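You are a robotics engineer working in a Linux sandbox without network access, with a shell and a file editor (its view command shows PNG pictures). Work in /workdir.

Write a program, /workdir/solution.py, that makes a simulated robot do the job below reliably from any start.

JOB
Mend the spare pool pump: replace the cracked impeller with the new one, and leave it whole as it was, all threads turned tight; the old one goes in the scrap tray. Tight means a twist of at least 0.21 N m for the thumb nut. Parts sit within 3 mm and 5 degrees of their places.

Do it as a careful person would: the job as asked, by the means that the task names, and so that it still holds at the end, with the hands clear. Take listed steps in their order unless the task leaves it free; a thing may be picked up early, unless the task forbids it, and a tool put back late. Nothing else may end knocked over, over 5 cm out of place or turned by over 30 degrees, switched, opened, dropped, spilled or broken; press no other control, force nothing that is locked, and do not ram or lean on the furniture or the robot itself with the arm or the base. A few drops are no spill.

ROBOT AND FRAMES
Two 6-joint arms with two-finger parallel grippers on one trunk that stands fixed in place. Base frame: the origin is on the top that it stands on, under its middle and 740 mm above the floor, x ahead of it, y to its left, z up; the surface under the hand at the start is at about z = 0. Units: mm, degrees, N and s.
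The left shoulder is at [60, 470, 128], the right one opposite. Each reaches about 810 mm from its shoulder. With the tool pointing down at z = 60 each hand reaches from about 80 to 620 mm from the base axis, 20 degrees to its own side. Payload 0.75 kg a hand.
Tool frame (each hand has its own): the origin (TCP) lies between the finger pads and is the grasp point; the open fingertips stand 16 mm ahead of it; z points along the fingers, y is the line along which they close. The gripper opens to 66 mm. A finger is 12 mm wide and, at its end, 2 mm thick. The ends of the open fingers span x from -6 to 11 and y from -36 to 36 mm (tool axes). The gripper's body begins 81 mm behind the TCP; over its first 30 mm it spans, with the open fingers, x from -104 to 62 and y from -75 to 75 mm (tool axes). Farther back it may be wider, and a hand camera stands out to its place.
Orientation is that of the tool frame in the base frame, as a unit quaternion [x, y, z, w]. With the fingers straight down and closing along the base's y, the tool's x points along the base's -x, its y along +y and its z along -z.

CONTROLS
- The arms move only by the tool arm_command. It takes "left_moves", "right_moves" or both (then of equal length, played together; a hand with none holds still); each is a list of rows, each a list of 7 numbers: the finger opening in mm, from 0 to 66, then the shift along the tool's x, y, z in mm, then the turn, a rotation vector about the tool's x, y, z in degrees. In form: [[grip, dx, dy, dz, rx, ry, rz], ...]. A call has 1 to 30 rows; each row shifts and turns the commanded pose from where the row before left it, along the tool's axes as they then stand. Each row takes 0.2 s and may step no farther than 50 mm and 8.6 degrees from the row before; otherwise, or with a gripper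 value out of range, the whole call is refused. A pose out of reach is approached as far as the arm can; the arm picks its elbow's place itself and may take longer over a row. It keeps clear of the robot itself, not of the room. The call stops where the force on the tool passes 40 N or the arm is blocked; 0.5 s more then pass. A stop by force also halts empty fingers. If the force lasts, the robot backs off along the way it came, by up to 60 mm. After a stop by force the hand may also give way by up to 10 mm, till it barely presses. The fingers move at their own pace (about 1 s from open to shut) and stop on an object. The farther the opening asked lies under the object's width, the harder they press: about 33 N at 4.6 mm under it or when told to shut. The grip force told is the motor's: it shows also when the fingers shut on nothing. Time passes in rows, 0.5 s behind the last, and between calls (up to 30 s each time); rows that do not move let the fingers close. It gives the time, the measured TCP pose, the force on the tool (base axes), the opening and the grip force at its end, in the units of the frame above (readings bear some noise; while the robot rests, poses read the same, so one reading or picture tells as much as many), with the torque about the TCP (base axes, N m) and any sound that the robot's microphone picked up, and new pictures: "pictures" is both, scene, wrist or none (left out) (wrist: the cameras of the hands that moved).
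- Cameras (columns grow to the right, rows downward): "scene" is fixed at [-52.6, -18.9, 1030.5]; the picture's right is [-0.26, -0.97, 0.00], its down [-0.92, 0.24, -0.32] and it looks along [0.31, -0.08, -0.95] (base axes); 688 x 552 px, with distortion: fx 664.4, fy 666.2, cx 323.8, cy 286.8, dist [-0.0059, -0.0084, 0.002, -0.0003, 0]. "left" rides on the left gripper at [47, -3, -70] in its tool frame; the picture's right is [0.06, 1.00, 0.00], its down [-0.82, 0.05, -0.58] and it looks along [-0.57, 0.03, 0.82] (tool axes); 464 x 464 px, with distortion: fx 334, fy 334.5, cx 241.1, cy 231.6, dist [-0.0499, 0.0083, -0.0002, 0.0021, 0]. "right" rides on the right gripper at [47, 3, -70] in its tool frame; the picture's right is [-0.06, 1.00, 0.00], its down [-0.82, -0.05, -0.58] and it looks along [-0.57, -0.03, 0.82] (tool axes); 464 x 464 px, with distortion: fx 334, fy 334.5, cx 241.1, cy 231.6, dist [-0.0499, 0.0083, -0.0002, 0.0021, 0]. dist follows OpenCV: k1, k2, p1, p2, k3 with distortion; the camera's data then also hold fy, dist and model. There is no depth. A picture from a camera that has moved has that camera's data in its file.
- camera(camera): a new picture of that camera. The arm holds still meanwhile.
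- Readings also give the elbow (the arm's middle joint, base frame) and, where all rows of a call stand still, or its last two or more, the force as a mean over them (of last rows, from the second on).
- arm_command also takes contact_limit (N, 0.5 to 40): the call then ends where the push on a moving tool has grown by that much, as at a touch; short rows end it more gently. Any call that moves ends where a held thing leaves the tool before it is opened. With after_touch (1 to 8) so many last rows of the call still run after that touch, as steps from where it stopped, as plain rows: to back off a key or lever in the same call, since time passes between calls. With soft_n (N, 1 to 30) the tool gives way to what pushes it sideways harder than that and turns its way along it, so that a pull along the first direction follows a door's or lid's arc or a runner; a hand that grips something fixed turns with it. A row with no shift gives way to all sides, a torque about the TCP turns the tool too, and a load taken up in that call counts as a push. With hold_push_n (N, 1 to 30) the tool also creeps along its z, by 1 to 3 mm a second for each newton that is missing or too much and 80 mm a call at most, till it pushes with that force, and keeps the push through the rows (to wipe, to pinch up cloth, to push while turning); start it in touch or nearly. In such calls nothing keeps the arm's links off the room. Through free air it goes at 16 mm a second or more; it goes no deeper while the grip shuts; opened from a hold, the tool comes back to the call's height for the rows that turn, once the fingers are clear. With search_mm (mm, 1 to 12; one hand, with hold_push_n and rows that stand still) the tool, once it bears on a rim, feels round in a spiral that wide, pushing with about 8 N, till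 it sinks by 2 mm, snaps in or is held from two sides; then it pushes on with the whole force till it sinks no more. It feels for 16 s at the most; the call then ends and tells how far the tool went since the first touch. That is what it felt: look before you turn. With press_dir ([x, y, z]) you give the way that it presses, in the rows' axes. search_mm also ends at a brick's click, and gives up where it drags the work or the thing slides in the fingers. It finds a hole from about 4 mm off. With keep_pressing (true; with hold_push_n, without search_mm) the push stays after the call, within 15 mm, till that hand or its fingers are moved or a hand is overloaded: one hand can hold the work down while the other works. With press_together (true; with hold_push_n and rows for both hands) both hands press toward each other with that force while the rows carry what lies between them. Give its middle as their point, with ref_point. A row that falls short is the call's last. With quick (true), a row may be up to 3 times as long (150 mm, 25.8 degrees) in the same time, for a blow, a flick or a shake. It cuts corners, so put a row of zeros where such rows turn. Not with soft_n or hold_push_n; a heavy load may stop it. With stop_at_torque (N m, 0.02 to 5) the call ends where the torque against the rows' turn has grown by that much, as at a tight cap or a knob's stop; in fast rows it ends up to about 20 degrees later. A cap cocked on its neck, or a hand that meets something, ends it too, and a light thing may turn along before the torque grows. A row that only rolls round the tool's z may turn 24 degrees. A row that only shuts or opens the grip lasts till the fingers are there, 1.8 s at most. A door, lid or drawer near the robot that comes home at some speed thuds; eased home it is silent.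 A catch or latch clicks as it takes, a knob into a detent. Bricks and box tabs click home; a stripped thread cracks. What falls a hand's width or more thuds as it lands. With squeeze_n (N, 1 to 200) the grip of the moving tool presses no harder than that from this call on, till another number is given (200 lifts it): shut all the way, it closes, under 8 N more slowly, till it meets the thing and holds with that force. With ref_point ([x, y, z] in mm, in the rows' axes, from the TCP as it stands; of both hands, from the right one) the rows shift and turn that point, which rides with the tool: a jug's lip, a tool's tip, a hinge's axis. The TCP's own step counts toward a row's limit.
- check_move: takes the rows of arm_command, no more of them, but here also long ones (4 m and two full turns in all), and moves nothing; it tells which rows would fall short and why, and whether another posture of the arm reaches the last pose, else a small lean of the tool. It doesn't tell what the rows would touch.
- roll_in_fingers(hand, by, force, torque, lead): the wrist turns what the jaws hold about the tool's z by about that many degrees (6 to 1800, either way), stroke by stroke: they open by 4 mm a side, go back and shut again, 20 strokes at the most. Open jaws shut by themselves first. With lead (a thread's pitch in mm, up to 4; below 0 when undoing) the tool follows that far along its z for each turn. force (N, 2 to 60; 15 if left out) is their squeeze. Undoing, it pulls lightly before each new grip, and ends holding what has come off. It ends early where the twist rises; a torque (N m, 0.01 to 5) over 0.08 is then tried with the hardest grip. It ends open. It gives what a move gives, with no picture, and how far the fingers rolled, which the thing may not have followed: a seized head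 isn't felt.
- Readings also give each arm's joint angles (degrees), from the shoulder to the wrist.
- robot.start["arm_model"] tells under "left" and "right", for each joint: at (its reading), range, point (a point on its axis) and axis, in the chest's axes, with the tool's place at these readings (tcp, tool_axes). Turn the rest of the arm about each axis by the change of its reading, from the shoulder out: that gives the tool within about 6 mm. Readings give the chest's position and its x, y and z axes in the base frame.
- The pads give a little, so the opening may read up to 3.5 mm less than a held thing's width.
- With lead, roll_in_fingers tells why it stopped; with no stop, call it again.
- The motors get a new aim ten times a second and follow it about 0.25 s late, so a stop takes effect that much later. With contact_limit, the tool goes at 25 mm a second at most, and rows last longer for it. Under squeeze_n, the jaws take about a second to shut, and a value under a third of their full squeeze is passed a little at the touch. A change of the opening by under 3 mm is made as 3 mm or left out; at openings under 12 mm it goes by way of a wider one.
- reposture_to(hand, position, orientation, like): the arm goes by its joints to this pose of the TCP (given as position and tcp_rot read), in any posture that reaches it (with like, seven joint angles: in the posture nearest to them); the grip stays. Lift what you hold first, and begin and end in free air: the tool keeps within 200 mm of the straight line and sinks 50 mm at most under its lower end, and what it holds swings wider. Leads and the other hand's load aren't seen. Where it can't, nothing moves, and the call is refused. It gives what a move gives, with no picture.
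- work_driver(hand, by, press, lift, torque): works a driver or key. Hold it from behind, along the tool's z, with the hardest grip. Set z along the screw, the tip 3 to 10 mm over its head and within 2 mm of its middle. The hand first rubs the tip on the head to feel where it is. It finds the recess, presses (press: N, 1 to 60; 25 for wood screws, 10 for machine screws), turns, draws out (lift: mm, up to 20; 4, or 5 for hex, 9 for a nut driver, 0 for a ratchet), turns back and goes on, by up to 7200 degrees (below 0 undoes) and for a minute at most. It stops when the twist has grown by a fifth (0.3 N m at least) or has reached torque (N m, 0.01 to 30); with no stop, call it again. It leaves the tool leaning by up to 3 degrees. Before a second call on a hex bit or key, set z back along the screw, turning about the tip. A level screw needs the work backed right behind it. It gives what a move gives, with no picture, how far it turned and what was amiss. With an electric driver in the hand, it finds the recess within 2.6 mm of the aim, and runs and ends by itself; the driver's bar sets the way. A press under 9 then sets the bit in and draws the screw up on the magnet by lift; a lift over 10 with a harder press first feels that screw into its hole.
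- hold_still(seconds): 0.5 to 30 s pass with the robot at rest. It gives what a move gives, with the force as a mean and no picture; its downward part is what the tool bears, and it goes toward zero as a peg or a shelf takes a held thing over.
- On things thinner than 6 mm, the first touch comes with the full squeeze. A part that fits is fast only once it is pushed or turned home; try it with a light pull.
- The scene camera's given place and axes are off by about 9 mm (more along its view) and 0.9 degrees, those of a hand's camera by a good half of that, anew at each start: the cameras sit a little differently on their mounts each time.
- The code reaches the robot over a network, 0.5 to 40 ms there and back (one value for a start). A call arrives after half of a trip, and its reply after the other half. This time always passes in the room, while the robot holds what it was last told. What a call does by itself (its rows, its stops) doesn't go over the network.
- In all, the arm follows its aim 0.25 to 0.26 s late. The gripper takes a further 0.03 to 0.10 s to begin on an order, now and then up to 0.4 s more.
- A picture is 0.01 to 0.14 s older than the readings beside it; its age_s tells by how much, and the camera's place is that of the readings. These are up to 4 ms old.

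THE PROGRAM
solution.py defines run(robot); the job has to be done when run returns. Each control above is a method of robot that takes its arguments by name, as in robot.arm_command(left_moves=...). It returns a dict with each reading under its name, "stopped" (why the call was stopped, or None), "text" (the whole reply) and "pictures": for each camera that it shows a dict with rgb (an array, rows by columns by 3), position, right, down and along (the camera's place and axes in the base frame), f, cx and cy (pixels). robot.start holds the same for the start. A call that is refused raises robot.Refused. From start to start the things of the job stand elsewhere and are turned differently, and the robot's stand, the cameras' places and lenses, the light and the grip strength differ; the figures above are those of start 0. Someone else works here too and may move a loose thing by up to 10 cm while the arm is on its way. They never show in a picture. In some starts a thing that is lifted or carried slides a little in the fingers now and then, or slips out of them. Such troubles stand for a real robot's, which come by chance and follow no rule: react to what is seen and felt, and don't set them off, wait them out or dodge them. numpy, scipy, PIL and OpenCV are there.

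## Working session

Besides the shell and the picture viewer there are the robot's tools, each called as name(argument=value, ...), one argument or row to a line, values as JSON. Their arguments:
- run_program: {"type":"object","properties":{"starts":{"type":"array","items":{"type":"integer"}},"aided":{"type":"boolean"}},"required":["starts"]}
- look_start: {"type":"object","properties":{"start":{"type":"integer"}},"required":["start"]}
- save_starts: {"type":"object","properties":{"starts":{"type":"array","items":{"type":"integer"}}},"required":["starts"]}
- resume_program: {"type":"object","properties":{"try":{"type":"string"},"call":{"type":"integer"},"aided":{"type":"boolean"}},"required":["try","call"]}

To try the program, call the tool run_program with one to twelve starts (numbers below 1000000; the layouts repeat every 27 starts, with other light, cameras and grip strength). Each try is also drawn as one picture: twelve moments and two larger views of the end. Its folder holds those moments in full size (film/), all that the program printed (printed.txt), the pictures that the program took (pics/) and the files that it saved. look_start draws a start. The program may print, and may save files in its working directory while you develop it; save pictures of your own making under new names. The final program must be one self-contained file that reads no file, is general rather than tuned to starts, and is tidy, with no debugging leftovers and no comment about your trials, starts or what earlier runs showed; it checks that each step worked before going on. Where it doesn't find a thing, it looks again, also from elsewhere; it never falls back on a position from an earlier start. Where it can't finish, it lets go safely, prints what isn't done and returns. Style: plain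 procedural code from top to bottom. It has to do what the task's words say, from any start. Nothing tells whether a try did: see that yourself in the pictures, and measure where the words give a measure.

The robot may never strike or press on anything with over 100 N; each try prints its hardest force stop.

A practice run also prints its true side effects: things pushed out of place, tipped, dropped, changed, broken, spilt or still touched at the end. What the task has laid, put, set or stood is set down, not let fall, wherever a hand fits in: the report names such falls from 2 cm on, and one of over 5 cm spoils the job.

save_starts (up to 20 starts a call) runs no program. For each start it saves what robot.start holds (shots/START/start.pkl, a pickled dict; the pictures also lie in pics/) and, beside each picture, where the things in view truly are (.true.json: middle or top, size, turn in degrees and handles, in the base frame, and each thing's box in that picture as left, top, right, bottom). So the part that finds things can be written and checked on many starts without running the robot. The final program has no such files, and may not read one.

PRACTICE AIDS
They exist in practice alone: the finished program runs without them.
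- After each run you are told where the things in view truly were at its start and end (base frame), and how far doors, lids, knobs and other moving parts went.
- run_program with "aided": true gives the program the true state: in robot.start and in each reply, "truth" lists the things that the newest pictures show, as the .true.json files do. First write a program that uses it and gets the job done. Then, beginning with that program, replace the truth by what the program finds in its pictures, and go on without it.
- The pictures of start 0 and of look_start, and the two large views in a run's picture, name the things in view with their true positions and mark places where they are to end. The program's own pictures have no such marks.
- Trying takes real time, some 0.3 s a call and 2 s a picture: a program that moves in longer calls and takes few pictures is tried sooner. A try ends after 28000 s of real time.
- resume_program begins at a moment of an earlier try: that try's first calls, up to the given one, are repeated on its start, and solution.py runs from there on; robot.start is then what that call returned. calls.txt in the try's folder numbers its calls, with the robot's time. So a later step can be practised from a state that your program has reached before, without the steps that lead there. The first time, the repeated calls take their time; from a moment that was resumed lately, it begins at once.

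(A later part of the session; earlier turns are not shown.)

View /workdir/pics/m.png

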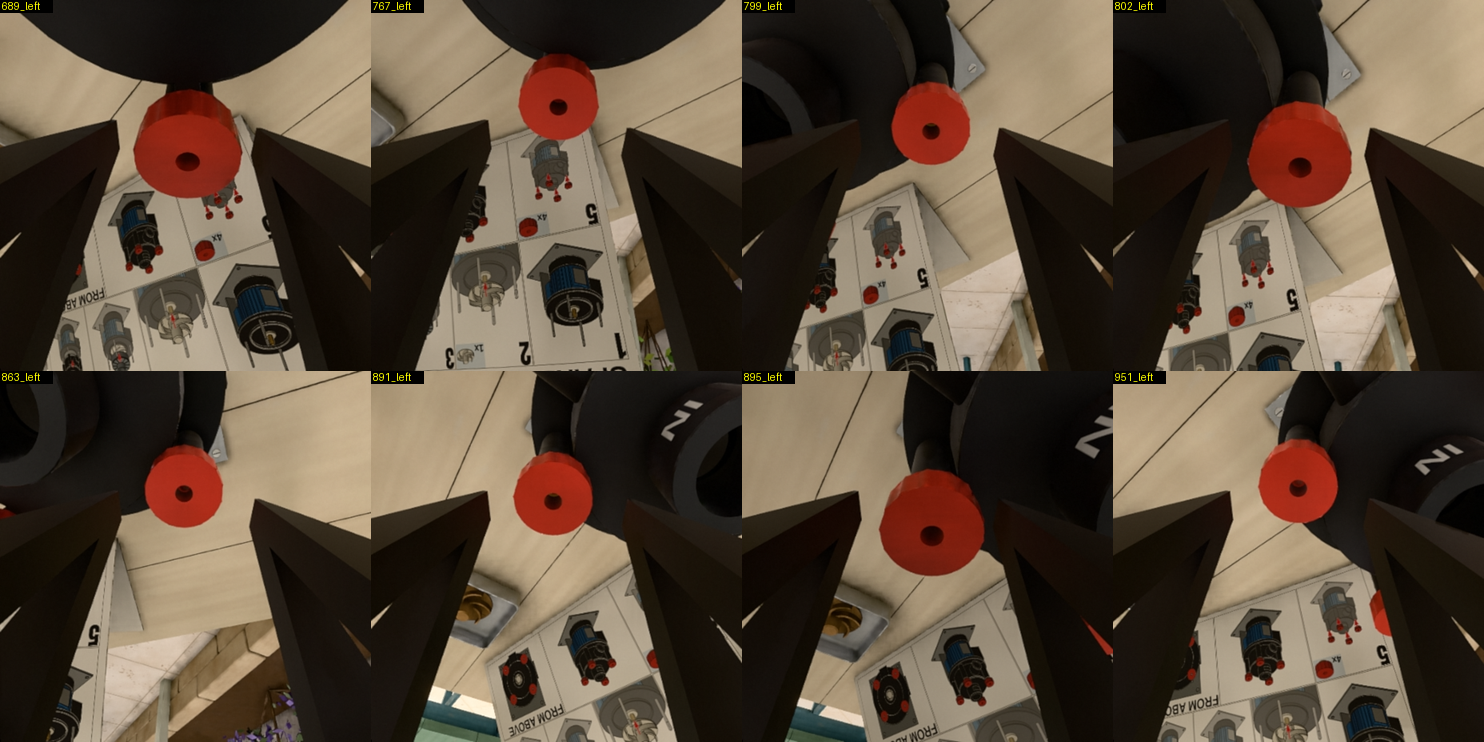

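View /workdir/pics/m2.png

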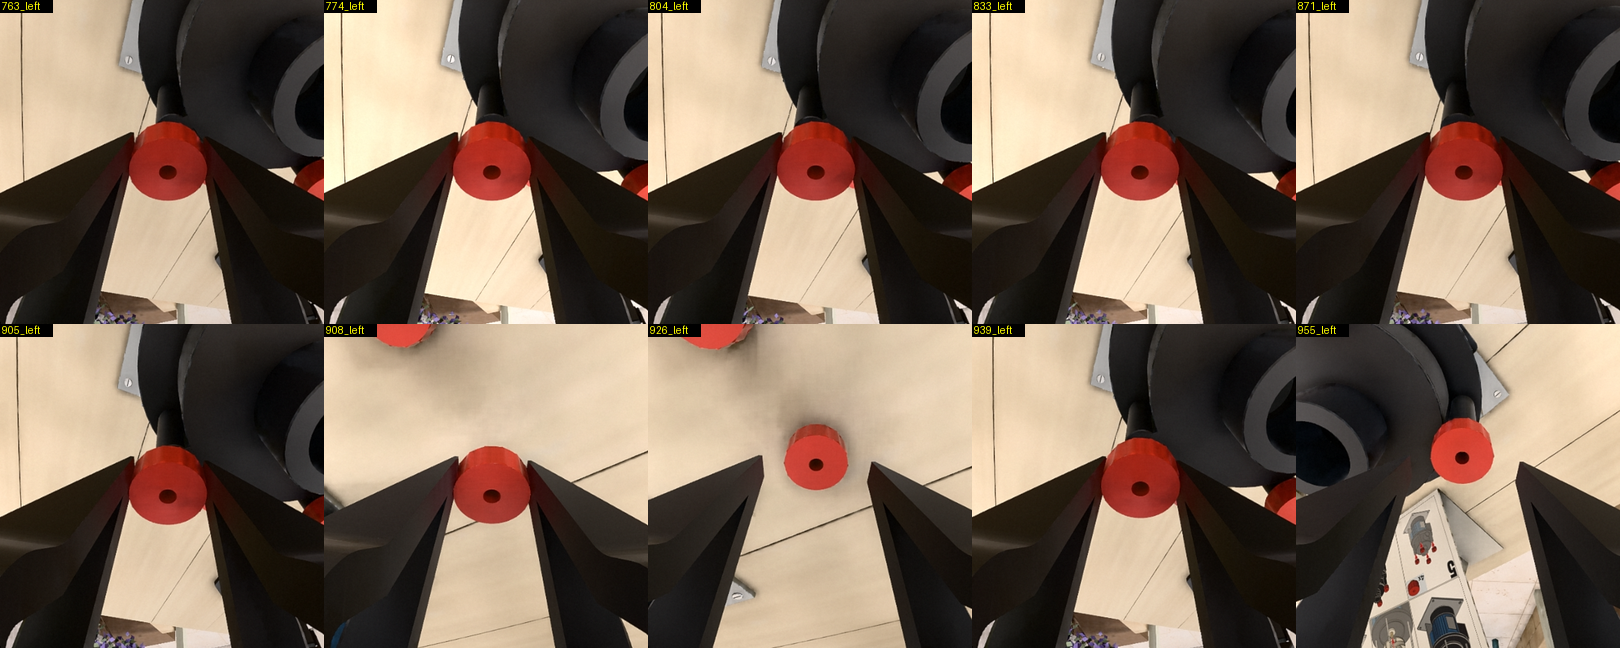

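run_program(
  starts=[105,106,107,5021,18844,60313,142857,271009,388123,505050,730477,918273],
)

```text
start 105: the program ran to its end; ended at 1660 s after 1020 calls; force stops 0; side effects: none; picture: runs/071_start105/film.png
truly, at the start (base frame, mm): new impeller middle [134.0, -64.0, 16.0], turned -158.0 degrees; pump housing middle [264.0, 35.0, 181.0], turned -90.0 degrees; thumb nut middle [232.0, 81.0, 202.0], turned -90.0 degrees; thumb nut middle [323.0, 81.0, 202.0], turned -90.0 degrees; thumb nut middle [232.0, -10.0, 202.0], turned -90.0 degrees; thumb nut middle [323.0, -10.0, 202.0], turned -90.0 degrees; spare scrap top [257.0, -315.0, 4.0], turned -90.0 degrees; leaflet middle [498.0, -201.0, 133.0], turned -86.0 degrees; scrap tray middle [257.0, -315.0, 15.0], turned -90.0 degrees
truly, at the end (base frame, mm): pump diffuser middle [277.0, 36.0, 161.0], turned -90.0 degrees; pump housing middle [264.0, 36.0, 181.0], turned -90.0 degrees; thumb nut middle [232.0, 81.0, 202.0], turned 5.0 degrees; thumb nut middle [323.0, 81.0, 202.0], turned -46.0 degrees; thumb nut middle [232.0, -10.0, 202.0], turned -132.0 degrees; thumb nut middle [323.0, -10.0, 202.0], turned 23.0 degrees; cracked impeller middle [259.0, -315.0, 20.0], turned -60.0 degrees; spare scrap top [257.0, -315.0, 4.0], turned -90.0 degrees; scrap tray middle [257.0, -315.0, 15.0], turned -90.0 degrees; leaflet middle [498.0, -201.0, 133.0], turned -86.0 degrees
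The first nut is tight, at about 0.47 N m.
The third nut is tight, at about 0.46 N m.
The second nut is tight, at about 0.41 N m.
The fourth nut is tight, at about 0.43 N m.
The pump is mended.

start 106: the program ran to its end; ended at 1580 s after 932 calls; force stops 0; side effects: none; picture: runs/071_start106/film.png
truly, at the start (base frame, mm): new impeller middle [196.0, -21.0, 16.0], turned 24.0 degrees; pump diffuser middle [348.0, 106.0, 161.0], turned -90.0 degrees; pump housing middle [334.0, 106.0, 181.0], turned -90.0 degrees; thumb nut middle [303.0, 152.0, 202.0], turned -90.0 degrees; thumb nut middle [394.0, 152.0, 202.0], turned -90.0 degrees; thumb nut middle [303.0, 61.0, 202.0], turned -90.0 degrees; thumb nut middle [394.0, 61.0, 202.0], turned -90.0 degrees; spare scrap top [328.0, -244.0, 4.0], turned -90.0 degrees; scrap tray middle [328.0, -244.0, 15.0], turned -90.0 degrees; leaflet middle [547.0, -176.0, 133.0], turned -107.0 degrees
truly, at the end (base frame, mm): pump housing middle [334.0, 106.0, 181.0], turned -90.0 degrees; thumb nut middle [303.0, 152.0, 202.0], turned 18.0 degrees; thumb nut middle [303.0, 61.0, 202.0], turned 18.0 degrees; thumb nut middle [394.0, 61.0, 202.0], turned 26.0 degrees; cracked impeller middle [328.0, -243.0, 20.0], turned -139.0 degrees; spare scrap top [328.0, -244.0, 4.0], turned -90.0 degrees; scrap tray middle [328.0, -244.0, 15.0], turned -90.0 degrees
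Mishap: the new impeller isn't where it was.
The first nut is tight, at about 0.44 N m.
The third nut is tight, at about 0.42 N m.
The second nut is tight, at about 0.41 N m.
The fourth nut is tight, at about 0.41 N m.
The pump is mended.

start 107: the program ran to its end; ended at 1497 s after 862 calls; force stops 0; side effects: none; picture: runs/071_start107/film.png
truly, at the start (base frame, mm): new impeller middle [167.0, -56.0, 16.0], turned 142.0 degrees; pump diffuser middle [348.0, 106.0, 161.0], turned -90.0 degrees; pump housing middle [334.0, 106.0, 181.0], turned -90.0 degrees; thumb nut middle [303.0, 152.0, 202.0], turned -90.0 degrees; thumb nut middle [394.0, 152.0, 202.0], turned -90.0 degrees; thumb nut middle [303.0, 61.0, 202.0], turned -90.0 degrees; thumb nut middle [394.0, 61.0, 202.0], turned -90.0 degrees; spare scrap top [328.0, -244.0, 4.0], turned -90.0 degrees; scrap tray middle [328.0, -244.0, 15.0], turned -90.0 degrees
truly, at the end (base frame, mm): pump diffuser middle [348.0, 107.0, 161.0], turned -90.0 degrees; pump housing middle [334.0, 107.0, 181.0], turned -90.0 degrees; thumb nut middle [303.0, 152.0, 202.0], turned 18.0 degrees; thumb nut middle [394.0, 152.0, 202.0], turned -37.0 degrees; thumb nut middle [303.0, 61.0, 202.0], turned -17.0 degrees; thumb nut middle [394.0, 61.0, 202.0], turned 24.0 degrees; cracked impeller middle [327.0, -250.0, 20.0], turned -130.0 degrees; spare scrap top [328.0, -244.0, 4.0], turned -90.0 degrees; scrap tray middle [328.0, -244.0, 15.0], turned -90.0 degrees
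The first nut is tight, at about 0.46 N m.
The third nut is tight, at about 0.42 N m.
The second nut is tight, at about 0.42 N m.
The fourth nut is tight, at about 0.40 N m.
The pump is mended.

start 5021: the program ran to its end; ended at 1557 s after 899 calls; force stops 0; side effects: none; picture: runs/071_start5021/film.png
truly, at the start (base frame, mm): new impeller middle [167.0, -56.0, 16.0], turned 142.0 degrees; pump diffuser middle [348.0, 106.0, 161.0], turned -90.0 degrees; pump housing middle [334.0, 106.0, 181.0], turned -90.0 degrees; thumb nut middle [303.0, 152.0, 202.0], turned -90.0 degrees; thumb nut middle [394.0, 152.0, 202.0], turned -90.0 degrees; thumb nut middle [303.0, 61.0, 202.0], turned -90.0 degrees; thumb nut middle [394.0, 61.0, 202.0], turned -90.0 degrees; spare scrap top [328.0, -244.0, 4.0], turned -90.0 degrees; scrap tray middle [328.0, -244.0, 15.0], turned -90.0 degrees
truly, at the end (base frame, mm): pump diffuser middle [347.0, 107.0, 161.0], turned -91.0 degrees; pump housing middle [334.0, 106.0, 181.0], turned -90.0 degrees; thumb nut middle [303.0, 152.0, 202.0], turned 25.0 degrees; thumb nut middle [394.0, 152.0, 202.0], turned -57.0 degrees; thumb nut middle [303.0, 61.0, 202.0], turned -8.0 degrees; thumb nut middle [394.0, 61.0, 202.0], turned 39.0 degrees; cracked impeller middle [332.0, -247.0, 20.0], turned -129.0 degrees; spare scrap top [328.0, -244.0, 4.0], turned -90.0 degrees; scrap tray middle [328.0, -244.0, 15.0], turned -90.0 degrees
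The first nut is tight, at about 0.39 N m.
The third nut is tight, at about 0.44 N m.
The second nut is tight, at about 0.41 N m.
The fourth nut is tight, at about 0.39 N m.
The pump is mended.

start 18844: the program ran to its end; ended at 1624 s after 946 calls; force stops 0; side effects: none; picture: runs/071_start18844/film.png
truly, at the start (base frame, mm): new impeller middle [196.0, -21.0, 16.0], turned 24.0 degrees; pump diffuser middle [348.0, 106.0, 161.0], turned -90.0 degrees; pump housing middle [334.0, 106.0, 181.0], turned -90.0 degrees; thumb nut middle [303.0, 152.0, 202.0], turned -90.0 degrees; thumb nut middle [394.0, 152.0, 202.0], turned -90.0 degrees; thumb nut middle [303.0, 61.0, 202.0], turned -90.0 degrees; thumb nut middle [394.0, 61.0, 202.0], turned -90.0 degrees; spare scrap top [328.0, -244.0, 4.0], turned -90.0 degrees; scrap tray middle [328.0, -244.0, 15.0], turned -90.0 degrees; leaflet middle [547.0, -176.0, 133.0], turned -107.0 degrees
truly, at the end (base frame, mm): pump diffuser middle [347.0, 106.0, 161.0], turned -90.0 degrees; pump housing middle [334.0, 107.0, 181.0], turned -90.0 degrees; thumb nut middle [303.0, 152.0, 202.0], turned -71.0 degrees; thumb nut middle [394.0, 152.0, 202.0], turned -44.0 degrees; thumb nut middle [303.0, 61.0, 202.0], turned -19.0 degrees; thumb nut middle [394.0, 61.0, 202.0], turned -10.0 degrees; cracked impeller middle [329.0, -244.0, 20.0], turned -139.0 degrees; spare scrap top [328.0, -244.0, 4.0], turned -90.0 degrees; scrap tray middle [328.0, -244.0, 15.0], turned -90.0 degrees
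Mishap: the first nut isn't where it was.
The first nut is tight, at about 0.45 N m.
The third nut is tight, at about 0.41 N m.
The second nut is tight, at about 0.41 N m.
The fourth nut is tight, at about 0.42 N m.
The pump is mended.

start 60313: the program ran to its end; ended at 1770 s after 994 calls; force stops 0; side effects: none; picture: runs/071_start60313/film.png
truly, at the start (base frame, mm): new impeller middle [154.0, -252.0, 16.0], turned -21.0 degrees; pump housing middle [334.0, -35.0, 181.0], turned -90.0 degrees; thumb nut middle [303.0, 10.0, 202.0], turned -90.0 degrees; thumb nut middle [394.0, 10.0, 202.0], turned -90.0 degrees; thumb nut middle [303.0, -81.0, 202.0], turned -90.0 degrees; thumb nut middle [394.0, -81.0, 202.0], turned -90.0 degrees; spare scrap top [328.0, -385.0, 4.0], turned -90.0 degrees; scrap tray middle [328.0, -385.0, 15.0], turned -90.0 degrees; leaflet middle [564.0, -353.0, 133.0], turned -83.0 degrees
truly, at the end (base frame, mm): pump housing middle [334.0, -36.0, 181.0], turned -90.0 degrees; thumb nut middle [303.0, 10.0, 202.0], turned -31.0 degrees; thumb nut middle [394.0, 10.0, 202.0], turned -99.0 degrees; thumb nut middle [303.0, -81.0, 202.0], turned 10.0 degrees; thumb nut middle [394.0, -81.0, 202.0], turned -6.0 degrees; cracked impeller middle [328.0, -383.0, 20.0], turned -79.0 degrees; spare scrap top [328.0, -385.0, 4.0], turned -90.0 degrees; scrap tray middle [328.0, -385.0, 15.0], turned -90.0 degrees; leaflet middle [564.0, -353.0, 133.0], turned -83.0 degrees
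Mishap: the new impeller isn't where it was.
The first nut is tight, at about 0.47 N m.
The third nut is tight, at about 0.44 N m.
The second nut is tight, at about 0.38 N m.
The fourth nut is tight, at about 0.45 N m.
The pump is mended.

start 142857: the program ran to its end; ended at 1435 s after 890 calls; force stops 0; side effects: none; picture: runs/071_start142857/film.png
truly, at the start (base frame, mm): new impeller middle [168.0, -18.0, 16.0], turned -116.0 degrees; pump diffuser middle [277.0, 106.0, 161.0], turned -90.0 degrees; pump housing middle [264.0, 106.0, 181.0], turned -90.0 degrees; thumb nut middle [232.0, 152.0, 202.0], turned -90.0 degrees; thumb nut middle [323.0, 152.0, 202.0], turned -90.0 degrees; thumb nut middle [232.0, 61.0, 202.0], turned -90.0 degrees; thumb nut middle [323.0, 61.0, 202.0], turned -90.0 degrees; cracked impeller middle [277.0, 106.0, 158.0], turned -90.0 degrees; spare scrap top [257.0, -244.0, 4.0], turned -90.0 degrees; scrap tray middle [257.0, -244.0, 15.0], turned -90.0 degrees; leaflet middle [478.0, -194.0, 133.0], turned -95.0 degrees
truly, at the end (base frame, mm): pump diffuser middle [277.0, 105.0, 161.0], turned -90.0 degrees; pump housing middle [263.0, 107.0, 181.0], turned -90.0 degrees; thumb nut middle [232.0, 152.0, 202.0], turned 41.0 degrees; thumb nut middle [323.0, 152.0, 202.0], turned 32.0 degrees; thumb nut middle [232.0, 61.0, 202.0], turned 5.0 degrees; thumb nut middle [323.0, 61.0, 202.0], turned 28.0 degrees; cracked impeller middle [254.0, -243.0, 20.0], turned -126.0 degrees; spare scrap top [257.0, -244.0, 4.0], turned -90.0 degrees; scrap tray middle [257.0, -244.0, 15.0], turned -90.0 degrees; leaflet middle [478.0, -194.0, 133.0], turned -95.0 degrees
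Mishap: the scrap tray can't be found.
The first nut is tight, at about 0.43 N m.
The third nut is tight, at about 0.43 N m.
The second nut is tight, at about 0.41 N m.
The fourth nut is tight, at about 0.45 N m.
The pump is mended.

start 271009: the program ran to its end; ended at 1665 s after 988 calls; force stops 0; side effects: none; picture: runs/071_start271009/film.png
truly, at the start (base frame, mm): new impeller middle [203.0, 47.0, 16.0], turned 132.0 degrees; pump diffuser middle [348.0, 106.0, 161.0], turned -90.0 degrees; pump housing middle [334.0, 106.0, 181.0], turned -90.0 degrees; thumb nut middle [303.0, 152.0, 202.0], turned -90.0 degrees; thumb nut middle [394.0, 152.0, 202.0], turned -90.0 degrees; thumb nut middle [303.0, 61.0, 202.0], turned -90.0 degrees; thumb nut middle [394.0, 61.0, 202.0], turned -90.0 degrees; cracked impeller middle [348.0, 106.0, 158.0], turned -90.0 degrees; spare scrap top [328.0, -244.0, 4.0], turned -90.0 degrees; scrap tray middle [328.0, -244.0, 15.0], turned -90.0 degrees
truly, at the end (base frame, mm): new impeller middle [348.0, 106.0, 158.0], turned -150.0 degrees; pump diffuser middle [348.0, 107.0, 161.0], turned -91.0 degrees; pump housing middle [334.0, 106.0, 181.0], turned -90.0 degrees; thumb nut middle [303.0, 152.0, 202.0], turned 16.0 degrees; thumb nut middle [394.0, 152.0, 202.0], turned 2.0 degrees; thumb nut middle [303.0, 61.0, 202.0], turned 45.0 degrees; thumb nut middle [394.0, 61.0, 202.0], turned 61.0 degrees; cracked impeller middle [328.0, -246.0, 20.0], turned -153.0 degrees; spare scrap top [328.0, -244.0, 4.0], turned -90.0 degrees; scrap tray middle [328.0, -244.0, 15.0], turned -90.0 degrees
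Mishap: the diffuser isn't in its seat.
The first nut is tight, at about 0.41 N m.
The third nut is tight, at about 0.45 N m.
The second nut is tight, at about 0.40 N m.
Mishap: the fourth nut isn't where it was.
The fourth nut is tight, at about 0.40 N m.
The pump is mended.

start 388123: the program ran to its end; ended at 1631 s after 990 calls; force stops 0; side effects: none; picture: runs/071_start388123/film.png
truly, at the start (base frame, mm): new impeller middle [196.0, -21.0, 16.0], turned 24.0 degrees; pump diffuser middle [348.0, 106.0, 161.0], turned -90.0 degrees; pump housing middle [334.0, 106.0, 181.0], turned -90.0 degrees; thumb nut middle [303.0, 152.0, 202.0], turned -90.0 degrees; thumb nut middle [394.0, 152.0, 202.0], turned -90.0 degrees; thumb nut middle [303.0, 61.0, 202.0], turned -90.0 degrees; thumb nut middle [394.0, 61.0, 202.0], turned -90.0 degrees; spare scrap top [328.0, -244.0, 4.0], turned -90.0 degrees; scrap tray middle [328.0, -244.0, 15.0], turned -90.0 degrees; leaflet middle [547.0, -176.0, 133.0], turned -107.0 degrees
truly, at the end (base frame, mm): pump diffuser middle [347.0, 107.0, 161.0], turned -90.0 degrees; pump housing middle [334.0, 107.0, 181.0], turned -90.0 degrees; thumb nut middle [303.0, 152.0, 202.0], turned 25.0 degrees; thumb nut middle [394.0, 152.0, 202.0], turned 3.0 degrees; thumb nut middle [303.0, 61.0, 202.0], turned -63.0 degrees; thumb nut middle [394.0, 61.0, 202.0], turned -81.0 degrees; cracked impeller middle [327.0, -245.0, 20.0], turned -114.0 degrees; spare scrap top [328.0, -244.0, 4.0], turned -90.0 degrees; scrap tray middle [328.0, -244.0, 15.0], turned -90.0 degrees
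Mishap: the left hand was stopped on its way (stopped in row 7 (left hand): the held thing left the tool; the commanded pose is now the measured one).
The first nut is tight, at about 0.43 N m.
Mishap: the third nut isn't where it was.
The third nut is tight, at about 0.43 N m.
The second nut is tight, at about 0.46 N m.
The fourth nut is tight, at about 0.42 N m.
The pump is mended.

start 505050: the program ran to its end; ended at 1857 s after 1124 calls; force stops 0; side effects: none; picture: runs/071_start505050/film.png
truly, at the start (base frame, mm): new impeller middle [196.0, -232.0, 16.0], turned 142.0 degrees; pump housing middle [334.0, -35.0, 181.0], turned -90.0 degrees; thumb nut middle [303.0, 10.0, 202.0], turned -90.0 degrees; thumb nut middle [394.0, 10.0, 202.0], turned -90.0 degrees; thumb nut middle [303.0, -81.0, 202.0], turned -90.0 degrees; thumb nut middle [394.0, -81.0, 202.0], turned -90.0 degrees; spare scrap top [328.0, -385.0, 4.0], turned -90.0 degrees; scrap tray middle [328.0, -385.0, 15.0], turned -90.0 degrees; leaflet middle [578.0, -341.0, 133.0], turned -98.0 degrees
truly, at the end (base frame, mm): pump housing middle [334.0, -36.0, 181.0], turned -90.0 degrees; thumb nut middle [303.0, 10.0, 202.0], turned -79.0 degrees; thumb nut middle [394.0, 10.0, 202.0], turned -47.0 degrees; thumb nut middle [303.0, -81.0, 202.0], turned 14.0 degrees; thumb nut middle [394.0, -81.0, 202.0], turned 1.0 degrees; cracked impeller middle [330.0, -381.0, 20.0], turned -123.0 degrees; spare scrap top [328.0, -385.0, 4.0], turned -90.0 degrees; scrap tray middle [328.0, -385.0, 15.0], turned -90.0 degrees; leaflet middle [578.0, -341.0, 133.0], turned -98.0 degrees
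Mishap: the new impeller isn't in its seat.
The first nut is tight, at about 0.44 N m.
The third nut is tight, at about 0.38 N m.
The second nut is tight, at about 0.40 N m.
The fourth nut is tight, at about 0.39 N m.
The pump is mended.

start 730477: the program ran to its end; ended at 1522 s after 874 calls; force stops 0; side effects: none; picture: runs/071_start730477/film.png
truly, at the start (base frame, mm): new impeller middle [261.0, -7.0, 16.0], turned 4.0 degrees; pump diffuser middle [348.0, 106.0, 161.0], turned -90.0 degrees; pump housing middle [334.0, 106.0, 181.0], turned -90.0 degrees; thumb nut middle [303.0, 152.0, 202.0], turned -90.0 degrees; thumb nut middle [394.0, 152.0, 202.0], turned -90.0 degrees; thumb nut middle [303.0, 61.0, 202.0], turned -90.0 degrees; thumb nut middle [394.0, 61.0, 202.0], turned -90.0 degrees; spare scrap top [328.0, -244.0, 4.0], turned -90.0 degrees; scrap tray middle [328.0, -244.0, 15.0], turned -90.0 degrees; leaflet middle [556.0, -206.0, 133.0], turned -102.0 degrees
truly, at the end (base frame, mm): pump diffuser middle [348.0, 106.0, 161.0], turned -91.0 degrees; pump housing middle [335.0, 106.0, 181.0], turned -90.0 degrees; thumb nut middle [303.0, 152.0, 202.0], turned -15.0 degrees; thumb nut middle [394.0, 152.0, 202.0], turned 12.0 degrees; thumb nut middle [303.0, 61.0, 202.0], turned 8.0 degrees; thumb nut middle [394.0, 61.0, 202.0], turned -11.0 degrees; cracked impeller middle [331.0, -244.0, 20.0], turned -155.0 degrees; spare scrap top [328.0, -244.0, 4.0], turned -90.0 degrees; scrap tray middle [328.0, -244.0, 15.0], turned -90.0 degrees; leaflet middle [556.0, -206.0, 133.0], turned -102.0 degrees
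The first nut is tight, at about 0.43 N m.
The third nut is tight, at about 0.41 N m.
The second nut is tight, at about 0.40 N m.
The fourth nut is tight, at about 0.53 N m.
The pump is mended.

start 918273: the program ran to its end; ended at 1527 s after 907 calls; force stops 0; side effects: none; picture: runs/071_start918273/film.png
truly, at the start (base frame, mm): new impeller middle [212.0, -18.0, 16.0], turned 155.0 degrees; pump diffuser middle [348.0, 106.0, 161.0], turned -90.0 degrees; pump housing middle [334.0, 106.0, 181.0], turned -90.0 degrees; thumb nut middle [303.0, 152.0, 202.0], turned -90.0 degrees; thumb nut middle [394.0, 152.0, 202.0], turned -90.0 degrees; thumb nut middle [303.0, 61.0, 202.0], turned -90.0 degrees; thumb nut middle [394.0, 61.0, 202.0], turned -90.0 degrees; spare scrap top [328.0, -244.0, 4.0], turned -90.0 degrees; scrap tray middle [328.0, -244.0, 15.0], turned -90.0 degrees; leaflet middle [549.0, -198.0, 133.0], turned -103.0 degrees
truly, at the end (base frame, mm): pump diffuser middle [348.0, 107.0, 161.0], turned -91.0 degrees; pump housing middle [334.0, 107.0, 181.0], turned -90.0 degrees; thumb nut middle [303.0, 152.0, 202.0], turned 10.0 degrees; thumb nut middle [394.0, 152.0, 202.0], turned 4.0 degrees; thumb nut middle [303.0, 61.0, 202.0], turned 26.0 degrees; thumb nut middle [394.0, 61.0, 202.0], turned -58.0 degrees; cracked impeller middle [325.0, -242.0, 20.0], turned -123.0 degrees; spare scrap top [328.0, -244.0, 4.0], turned -90.0 degrees; scrap tray middle [328.0, -244.0, 15.0], turned -90.0 degrees; leaflet middle [549.0, -198.0, 133.0], turned -103.0 degrees
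The first nut is tight, at about 0.39 N m.
The third nut is tight, at about 0.43 N m.
The second nut is tight, at about 0.45 N m.
The fourth nut is tight, at about 0.38 N m.
The pump is mended.
```

```bash
cat /tmp/hid.py; echo ----; cat /tmp/hid2.py; cd /workdir; python3 /tmp/hid.py 071 && cp pics/m.png pics/m_end.png; python3 /tmp/hid2.py 071 && cp pics/m.png pics/m_hid.png
```

```text
import sys,glob,os,re
import numpy as np
from PIL import Image, ImageDraw
run=sys.argv[1]
ims=[]
for d in sorted(glob.glob('/workdir/runs/%s_start*'%run)):
    fs=sorted(glob.glob(d+'/film/*.png')+glob.glob(d+'/film/*.jpg'))
    sc=[f for f in fs if Image.open(f).size[0]>600]
    im=Image.open(sc[-1]).convert('RGB').resize((464,372),Image.LANCZOS)
    ImageDraw.Draw(im).text((2,2),d.split('/')[-1]+' '+os.path.basename(sc[-1]),fill=(255,0,255))
    ims.append(im)
W=Image.new('RGB',(464*4,372*3))
for k,i in enumerate(ims): W.paste(i,(464*(k%4),372*(k//4)))
W.save('/workdir/pics/m.png')
----
import sys,glob,json,os
import numpy as np
from PIL import Image, ImageDraw
run=sys.argv[1]; ims=[]
for d in sorted(glob.glob('/workdir/runs/%s_start*'%run)):
    fs=sorted([f for f in glob.glob(d+'/pics/*.png') if 'scene' not in f],key=lambda f:int(os.path.basename(f).split('_')[0]))
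    J=[json.load(open(f[:-4]+'.json')) for f in fs]
    out=[]
    for i,(f,j) in enumerate(zip(fs[:-1],J)):
        z=j['position'][2]
        if 235<z<320 and J[i+1]['position'][2]<200:
            a=np.asarray(Image.open(f).convert('RGB')).astype(float)
            red=((a[...,0]-a[...,1:].max(2))/(a[...,0]+25)>0.4).mean()
            if red<0.015 and np.percentile(a[40:130,170:310].mean(2),60)>75: out.append(f)
    for f in out[-2:]:
        im=Image.open(f).convert('RGB').crop((40,0,440,330)).resize((300,248),Image.LANCZOS)
        ImageDraw.Draw(im).text((2,2),d.split('_')[-1]+' '+os.path.basename(f),fill=(255,0,255)); ims.append(im)
W=Image.new('RGB',(300*6,248*((len(ims)+5)//6)))
for k,i in enumerate(ims): W.paste(i,(300*(k%6),248*(k//6)))
W.save('/workdir/pics/m.png')
```

View /workdir/pics/m_end.png

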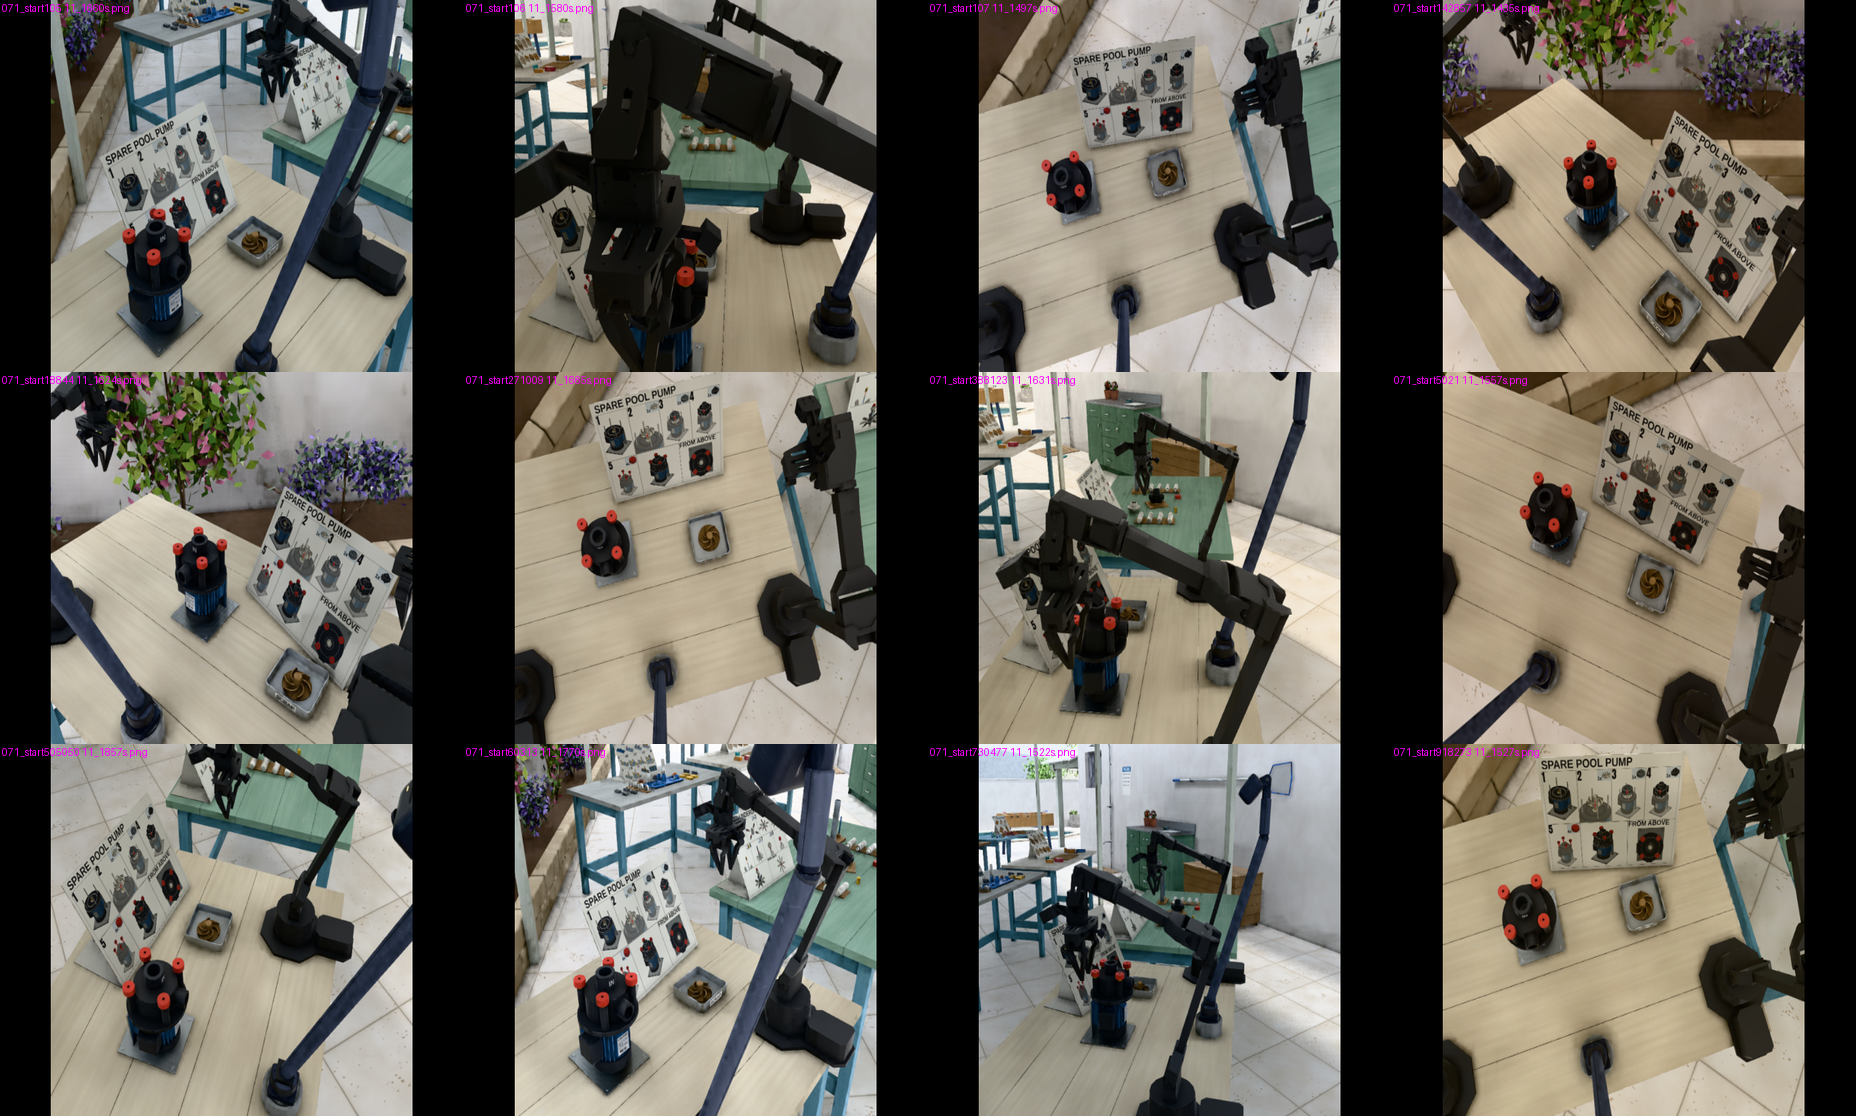

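View /workdir/pics/m_hid.png

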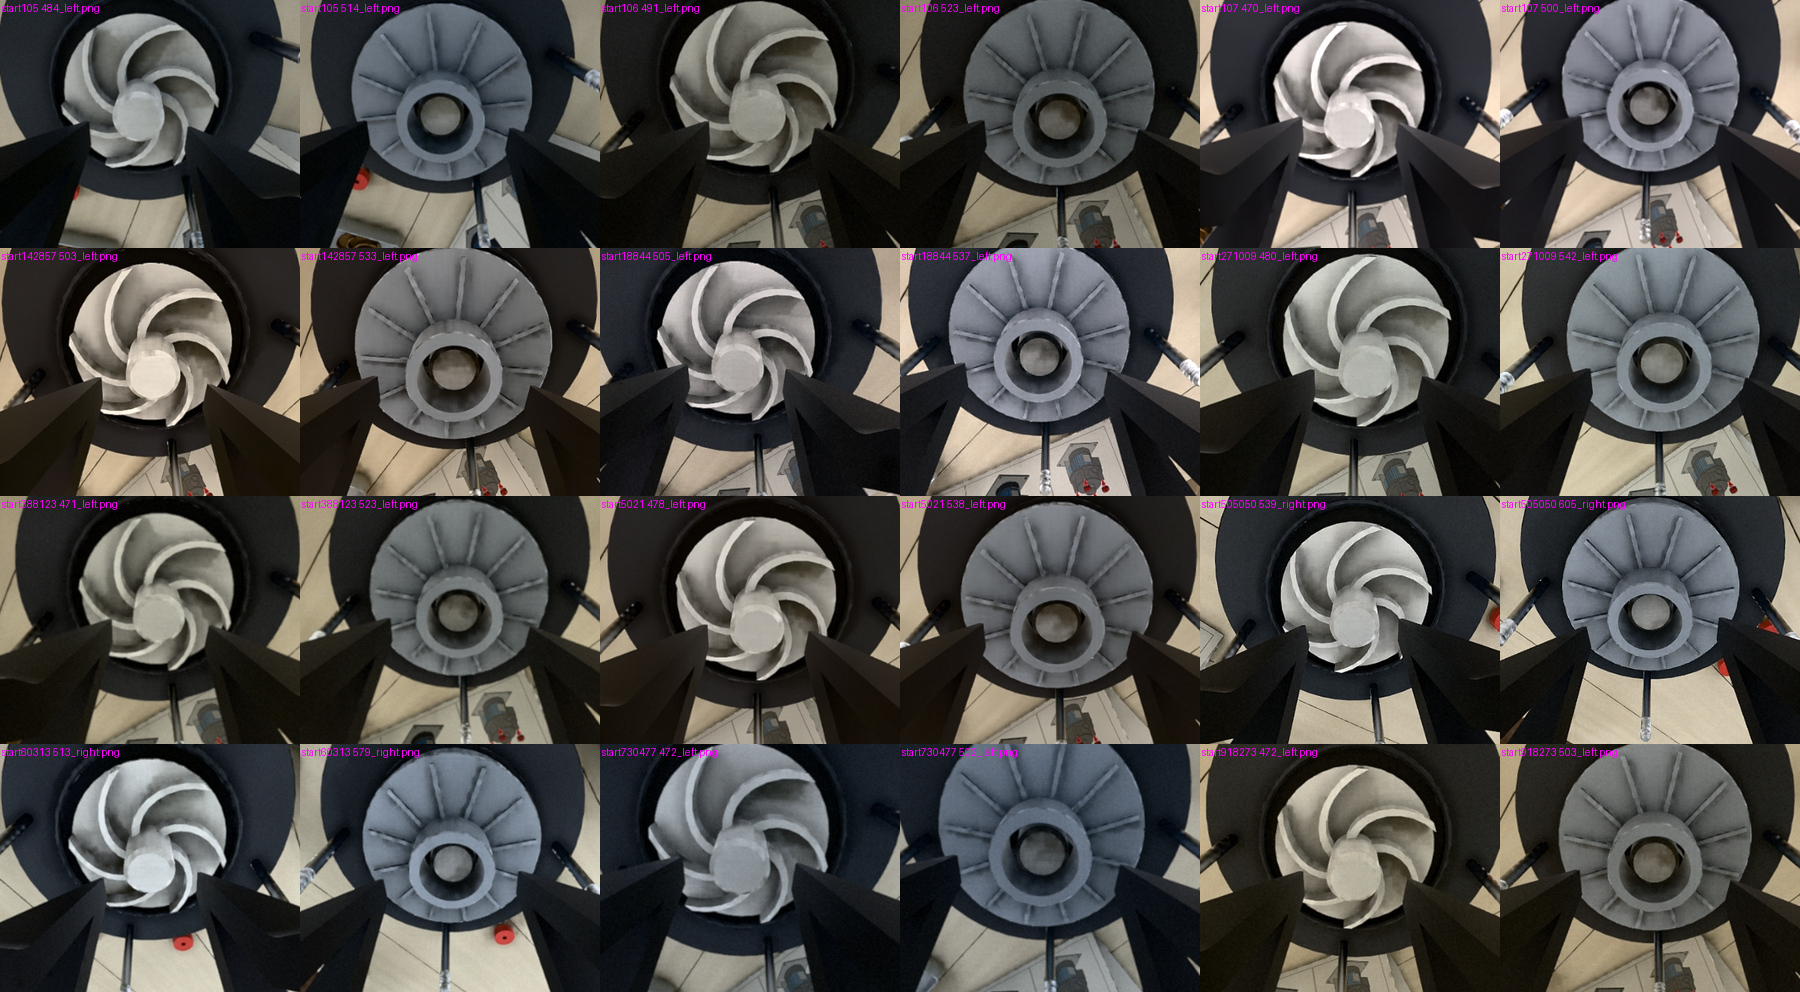

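```bash
cd /workdir/runs; ls 071_start106/pics | grep png | sort -n | tail -24 | tr '\n' ' '; echo; grep -n -i "left the tool\|thud\|sound" 071_start388123/calls.txt | cut -c1-250 | head; head -3 071_start388123/calls.txt | cut -c1-250; ls 071_start388123/pics | grep png | sort -n | tr '\n' ' '; echo; echo; ls 071_start142857/pics | grep png | sort -n | tr '\n' ' '; grep -n "def search" -A48 /workdir/solution.py
```

```text
674_left.png 676_left.png 680_left.png 684_left.png 686_left.png 703_left.png 706_left.png 783_left.png 786_left.png 790_left.png 795_left.png 798_left.png 808_left.png 834_left.png 837_left.png 893_left.png 895_left.png 898_left.png 903_left.png 905_left.png 915_left.png 932_left.png 935_left.png 995_left.png 
1 4.2 s arm_command
2 8.3 s arm_command
3 9.0 s arm_command
000_left.png 000_right.png 000_scene.png 004_left.png 006_left.png 009_left.png 011_left.png 014_left.png 016_left.png 019_left.png 021_left.png 024_left.png 026_left.png 029_left.png 031_left.png 034_left.png 036_left.png 042_right.png 044_right.png 047_right.png 049_right.png 051_right.png 054_right.png 056_right.png 059_right.png 061_right.png 064_right.png 067_right.png 069_right.png 072_right.png 074_right.png 078_left.png 082_left.png 110_left.png 130_left.png 132_left.png 136_left.png 160_left.png 179_left.png 182_left.png 186_left.png 233_left.png 251_left.png 254_left.png 258_left.png 289_left.png 307_left.png 309_left.png 314_left.png 318_left.png 320_left.png 337_left.png 340_left.png 344_left.png 347_left.png 349_left.png 367_left.png 370_left.png 374_left.png 379_left.png 381_left.png 400_left.png 405_right.png 407_right.png 410_right.png 413_right.png 415_right.png 433_right.png 435_right.png 439_left.png 444_left.png 449_left.png 452_left.png 471_left.png 473_left.png 476_left.png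 482_left.png 488_left.png 490_left.png 492_left.png 497_left.png 503_left.png 505_left.png 523_left.png 526_left.png 531_left.png 536_left.png 538_left.png 568_left.png 571_left.png 576_left.png 579_left.png 581_left.png 598_left.png 603_left.png 676_left.png 678_left.png 681_left.png 685_left.png 688_left.png 691_left.png 693_left.png 711_left.png 713_left.png 718_left.png 723_left.png 725_left.png 736_left.png 752_left.png 755_left.png 840_left.png 842_left.png 846_left.png 851_left.png 854_left.png 864_left.png 881_left.png 885_left.png 944_left.png 947_left.png 950_left.png 956_left.png 958_left.png 974_left.png 977_left.png 1052_left.png 

000_left.png 000_right.png 000_scene.png 004_left.png 006_left.png 009_left.png 011_left.png 014_left.png 016_left.png 019_left.png 021_left.png 024_left.png 026_left.png 029_left.png 032_left.png 034_left.png 037_left.png 043_right.png 045_right.png 048_right.png 050_right.png 052_right.png 055_right.png 057_right.png 060_right.png 062_right.png 065_right.png 068_right.png 070_right.png 073_right.png 075_right.png 078_right.png 080_right.png 082_right.png 085_right.png 087_right.png 089_right.png 092_right.png 094_right.png 096_right.png 099_right.png 105_left.png 107_left.png 109_left.png 112_left.png 114_left.png 120_right.png 122_right.png 124_right.png 126_right.png 128_right.png 131_right.png 133_right.png 135_right.png 138_right.png 140_right.png 144_left.png 149_left.png 173_left.png 192_left.png 195_left.png 198_left.png 227_left.png 244_left.png 247_left.png 251_left.png 274_left.png 293_left.png 295_left.png 300_left.png 322_left.png 341_left.png 344_left.png 348_left.png 351_left.png 353_left.png 371_left.png 373_left.png 376_left.png 380_left.png 382_left.png 401_left.png 403_left.png 407_left.png 410_left.png 412_left.png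 430_left.png 434_right.png 436_right.png 441_right.png 444_right.png 447_right.png 465_right.png 468_right.png 473_left.png 478_left.png 481_left.png 483_left.png 503_left.png 505_left.png 508_left.png 513_left.png 515_left.png 533_left.png 535_left.png 538_left.png 544_left.png 547_left.png 577_left.png 579_left.png 583_left.png 587_left.png 590_left.png 606_left.png 609_left.png 665_left.png 667_left.png 671_left.png 675_left.png 677_left.png 687_left.png 705_left.png 708_left.png 764_left.png 766_left.png 770_left.png 774_left.png 777_left.png 795_left.png 798_left.png 854_left.png 856_left.png 861_left.png 866_left.png 868_left.png 886_left.png 889_left.png 951_left.png 1078:def search(robot, name):
1079-    """Looks for a part from above: round its last known place, then all over the table."""
1080-    part = PARTS[name]
1081-    last, first = part["at"][:2], nearer_hand(part["at"])
1082-    spots = [(first, last + shift) for shift in ([0, 0], [70, 70], [-70, -70], [70, -70], [-70, 70])]
1083-    spots += [(hand, np.array([x, y * SIDE[hand]], float)) for hand in (first, other(first))
1084-              for x, y in ((200, -20), (400, -20), (420, 220), (220, 200), (400, 420))]
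1085-    for hand, spot in spots:
1086-        view = look_down(robot, hand, spot)
1087-        if sight(view, name, 260, view["at"]):
1088-            if part["kind"] is HOUSING:
1089-                turn_to_pipe([view], part)
1090-            part["where"] = "table"
1091-            return
1092-    raise Trouble("the %s can't be found" % name)
1093-
1094-
1095-# ---------------------------------------------------------------- taking and putting down
1096-
1097-def lose(name, why):
1098-    PARTS[name]["where"] = "lost"
1099-    raise Trouble("the %s %s" % (name, why))
1100-
1101-
1102-def holds(hand, name):
1103-    return -3.3 < opening(hand) - PARTS[name]["kind"]["width"] < 3 and ARM[hand]["grip"] == 0
1104-
1105-
1106-def held_pose(hand, name):
1107-    point, tool = true_pose(hand)
1108-    at, rot = PARTS[name]["hold"]
1109-    return point + tool @ at, tool @ rot
1110-
1111-
1112-def over(hand, name, hold):
1113-    """The pose in which the fingertips are clear above a part."""
1114-    part, kind = PARTS[name], PARTS[name]["kind"]
1115-    point, tool = tool_for(part["at"], part["rot"], hold)
1116-    return raised(hand, point, tool, point[2] + kind["height"] - kind["grip"] + 22)
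1117-
1118-
1119-def hover(robot, hand, name, hold):
1120-    """Brings the open fingers above a part's supposed place; tells whether it is there."""
1121-    go_home(robot, other(hand))
1122-    ARM[hand]["grip"] = PARTS[name]["kind"]["width"] + 15.0
1123-    travel(robot, hand, *over(hand, name, hold))
1124-    return sight(look(robot, hand), name, 12)
1125-
1126-
```

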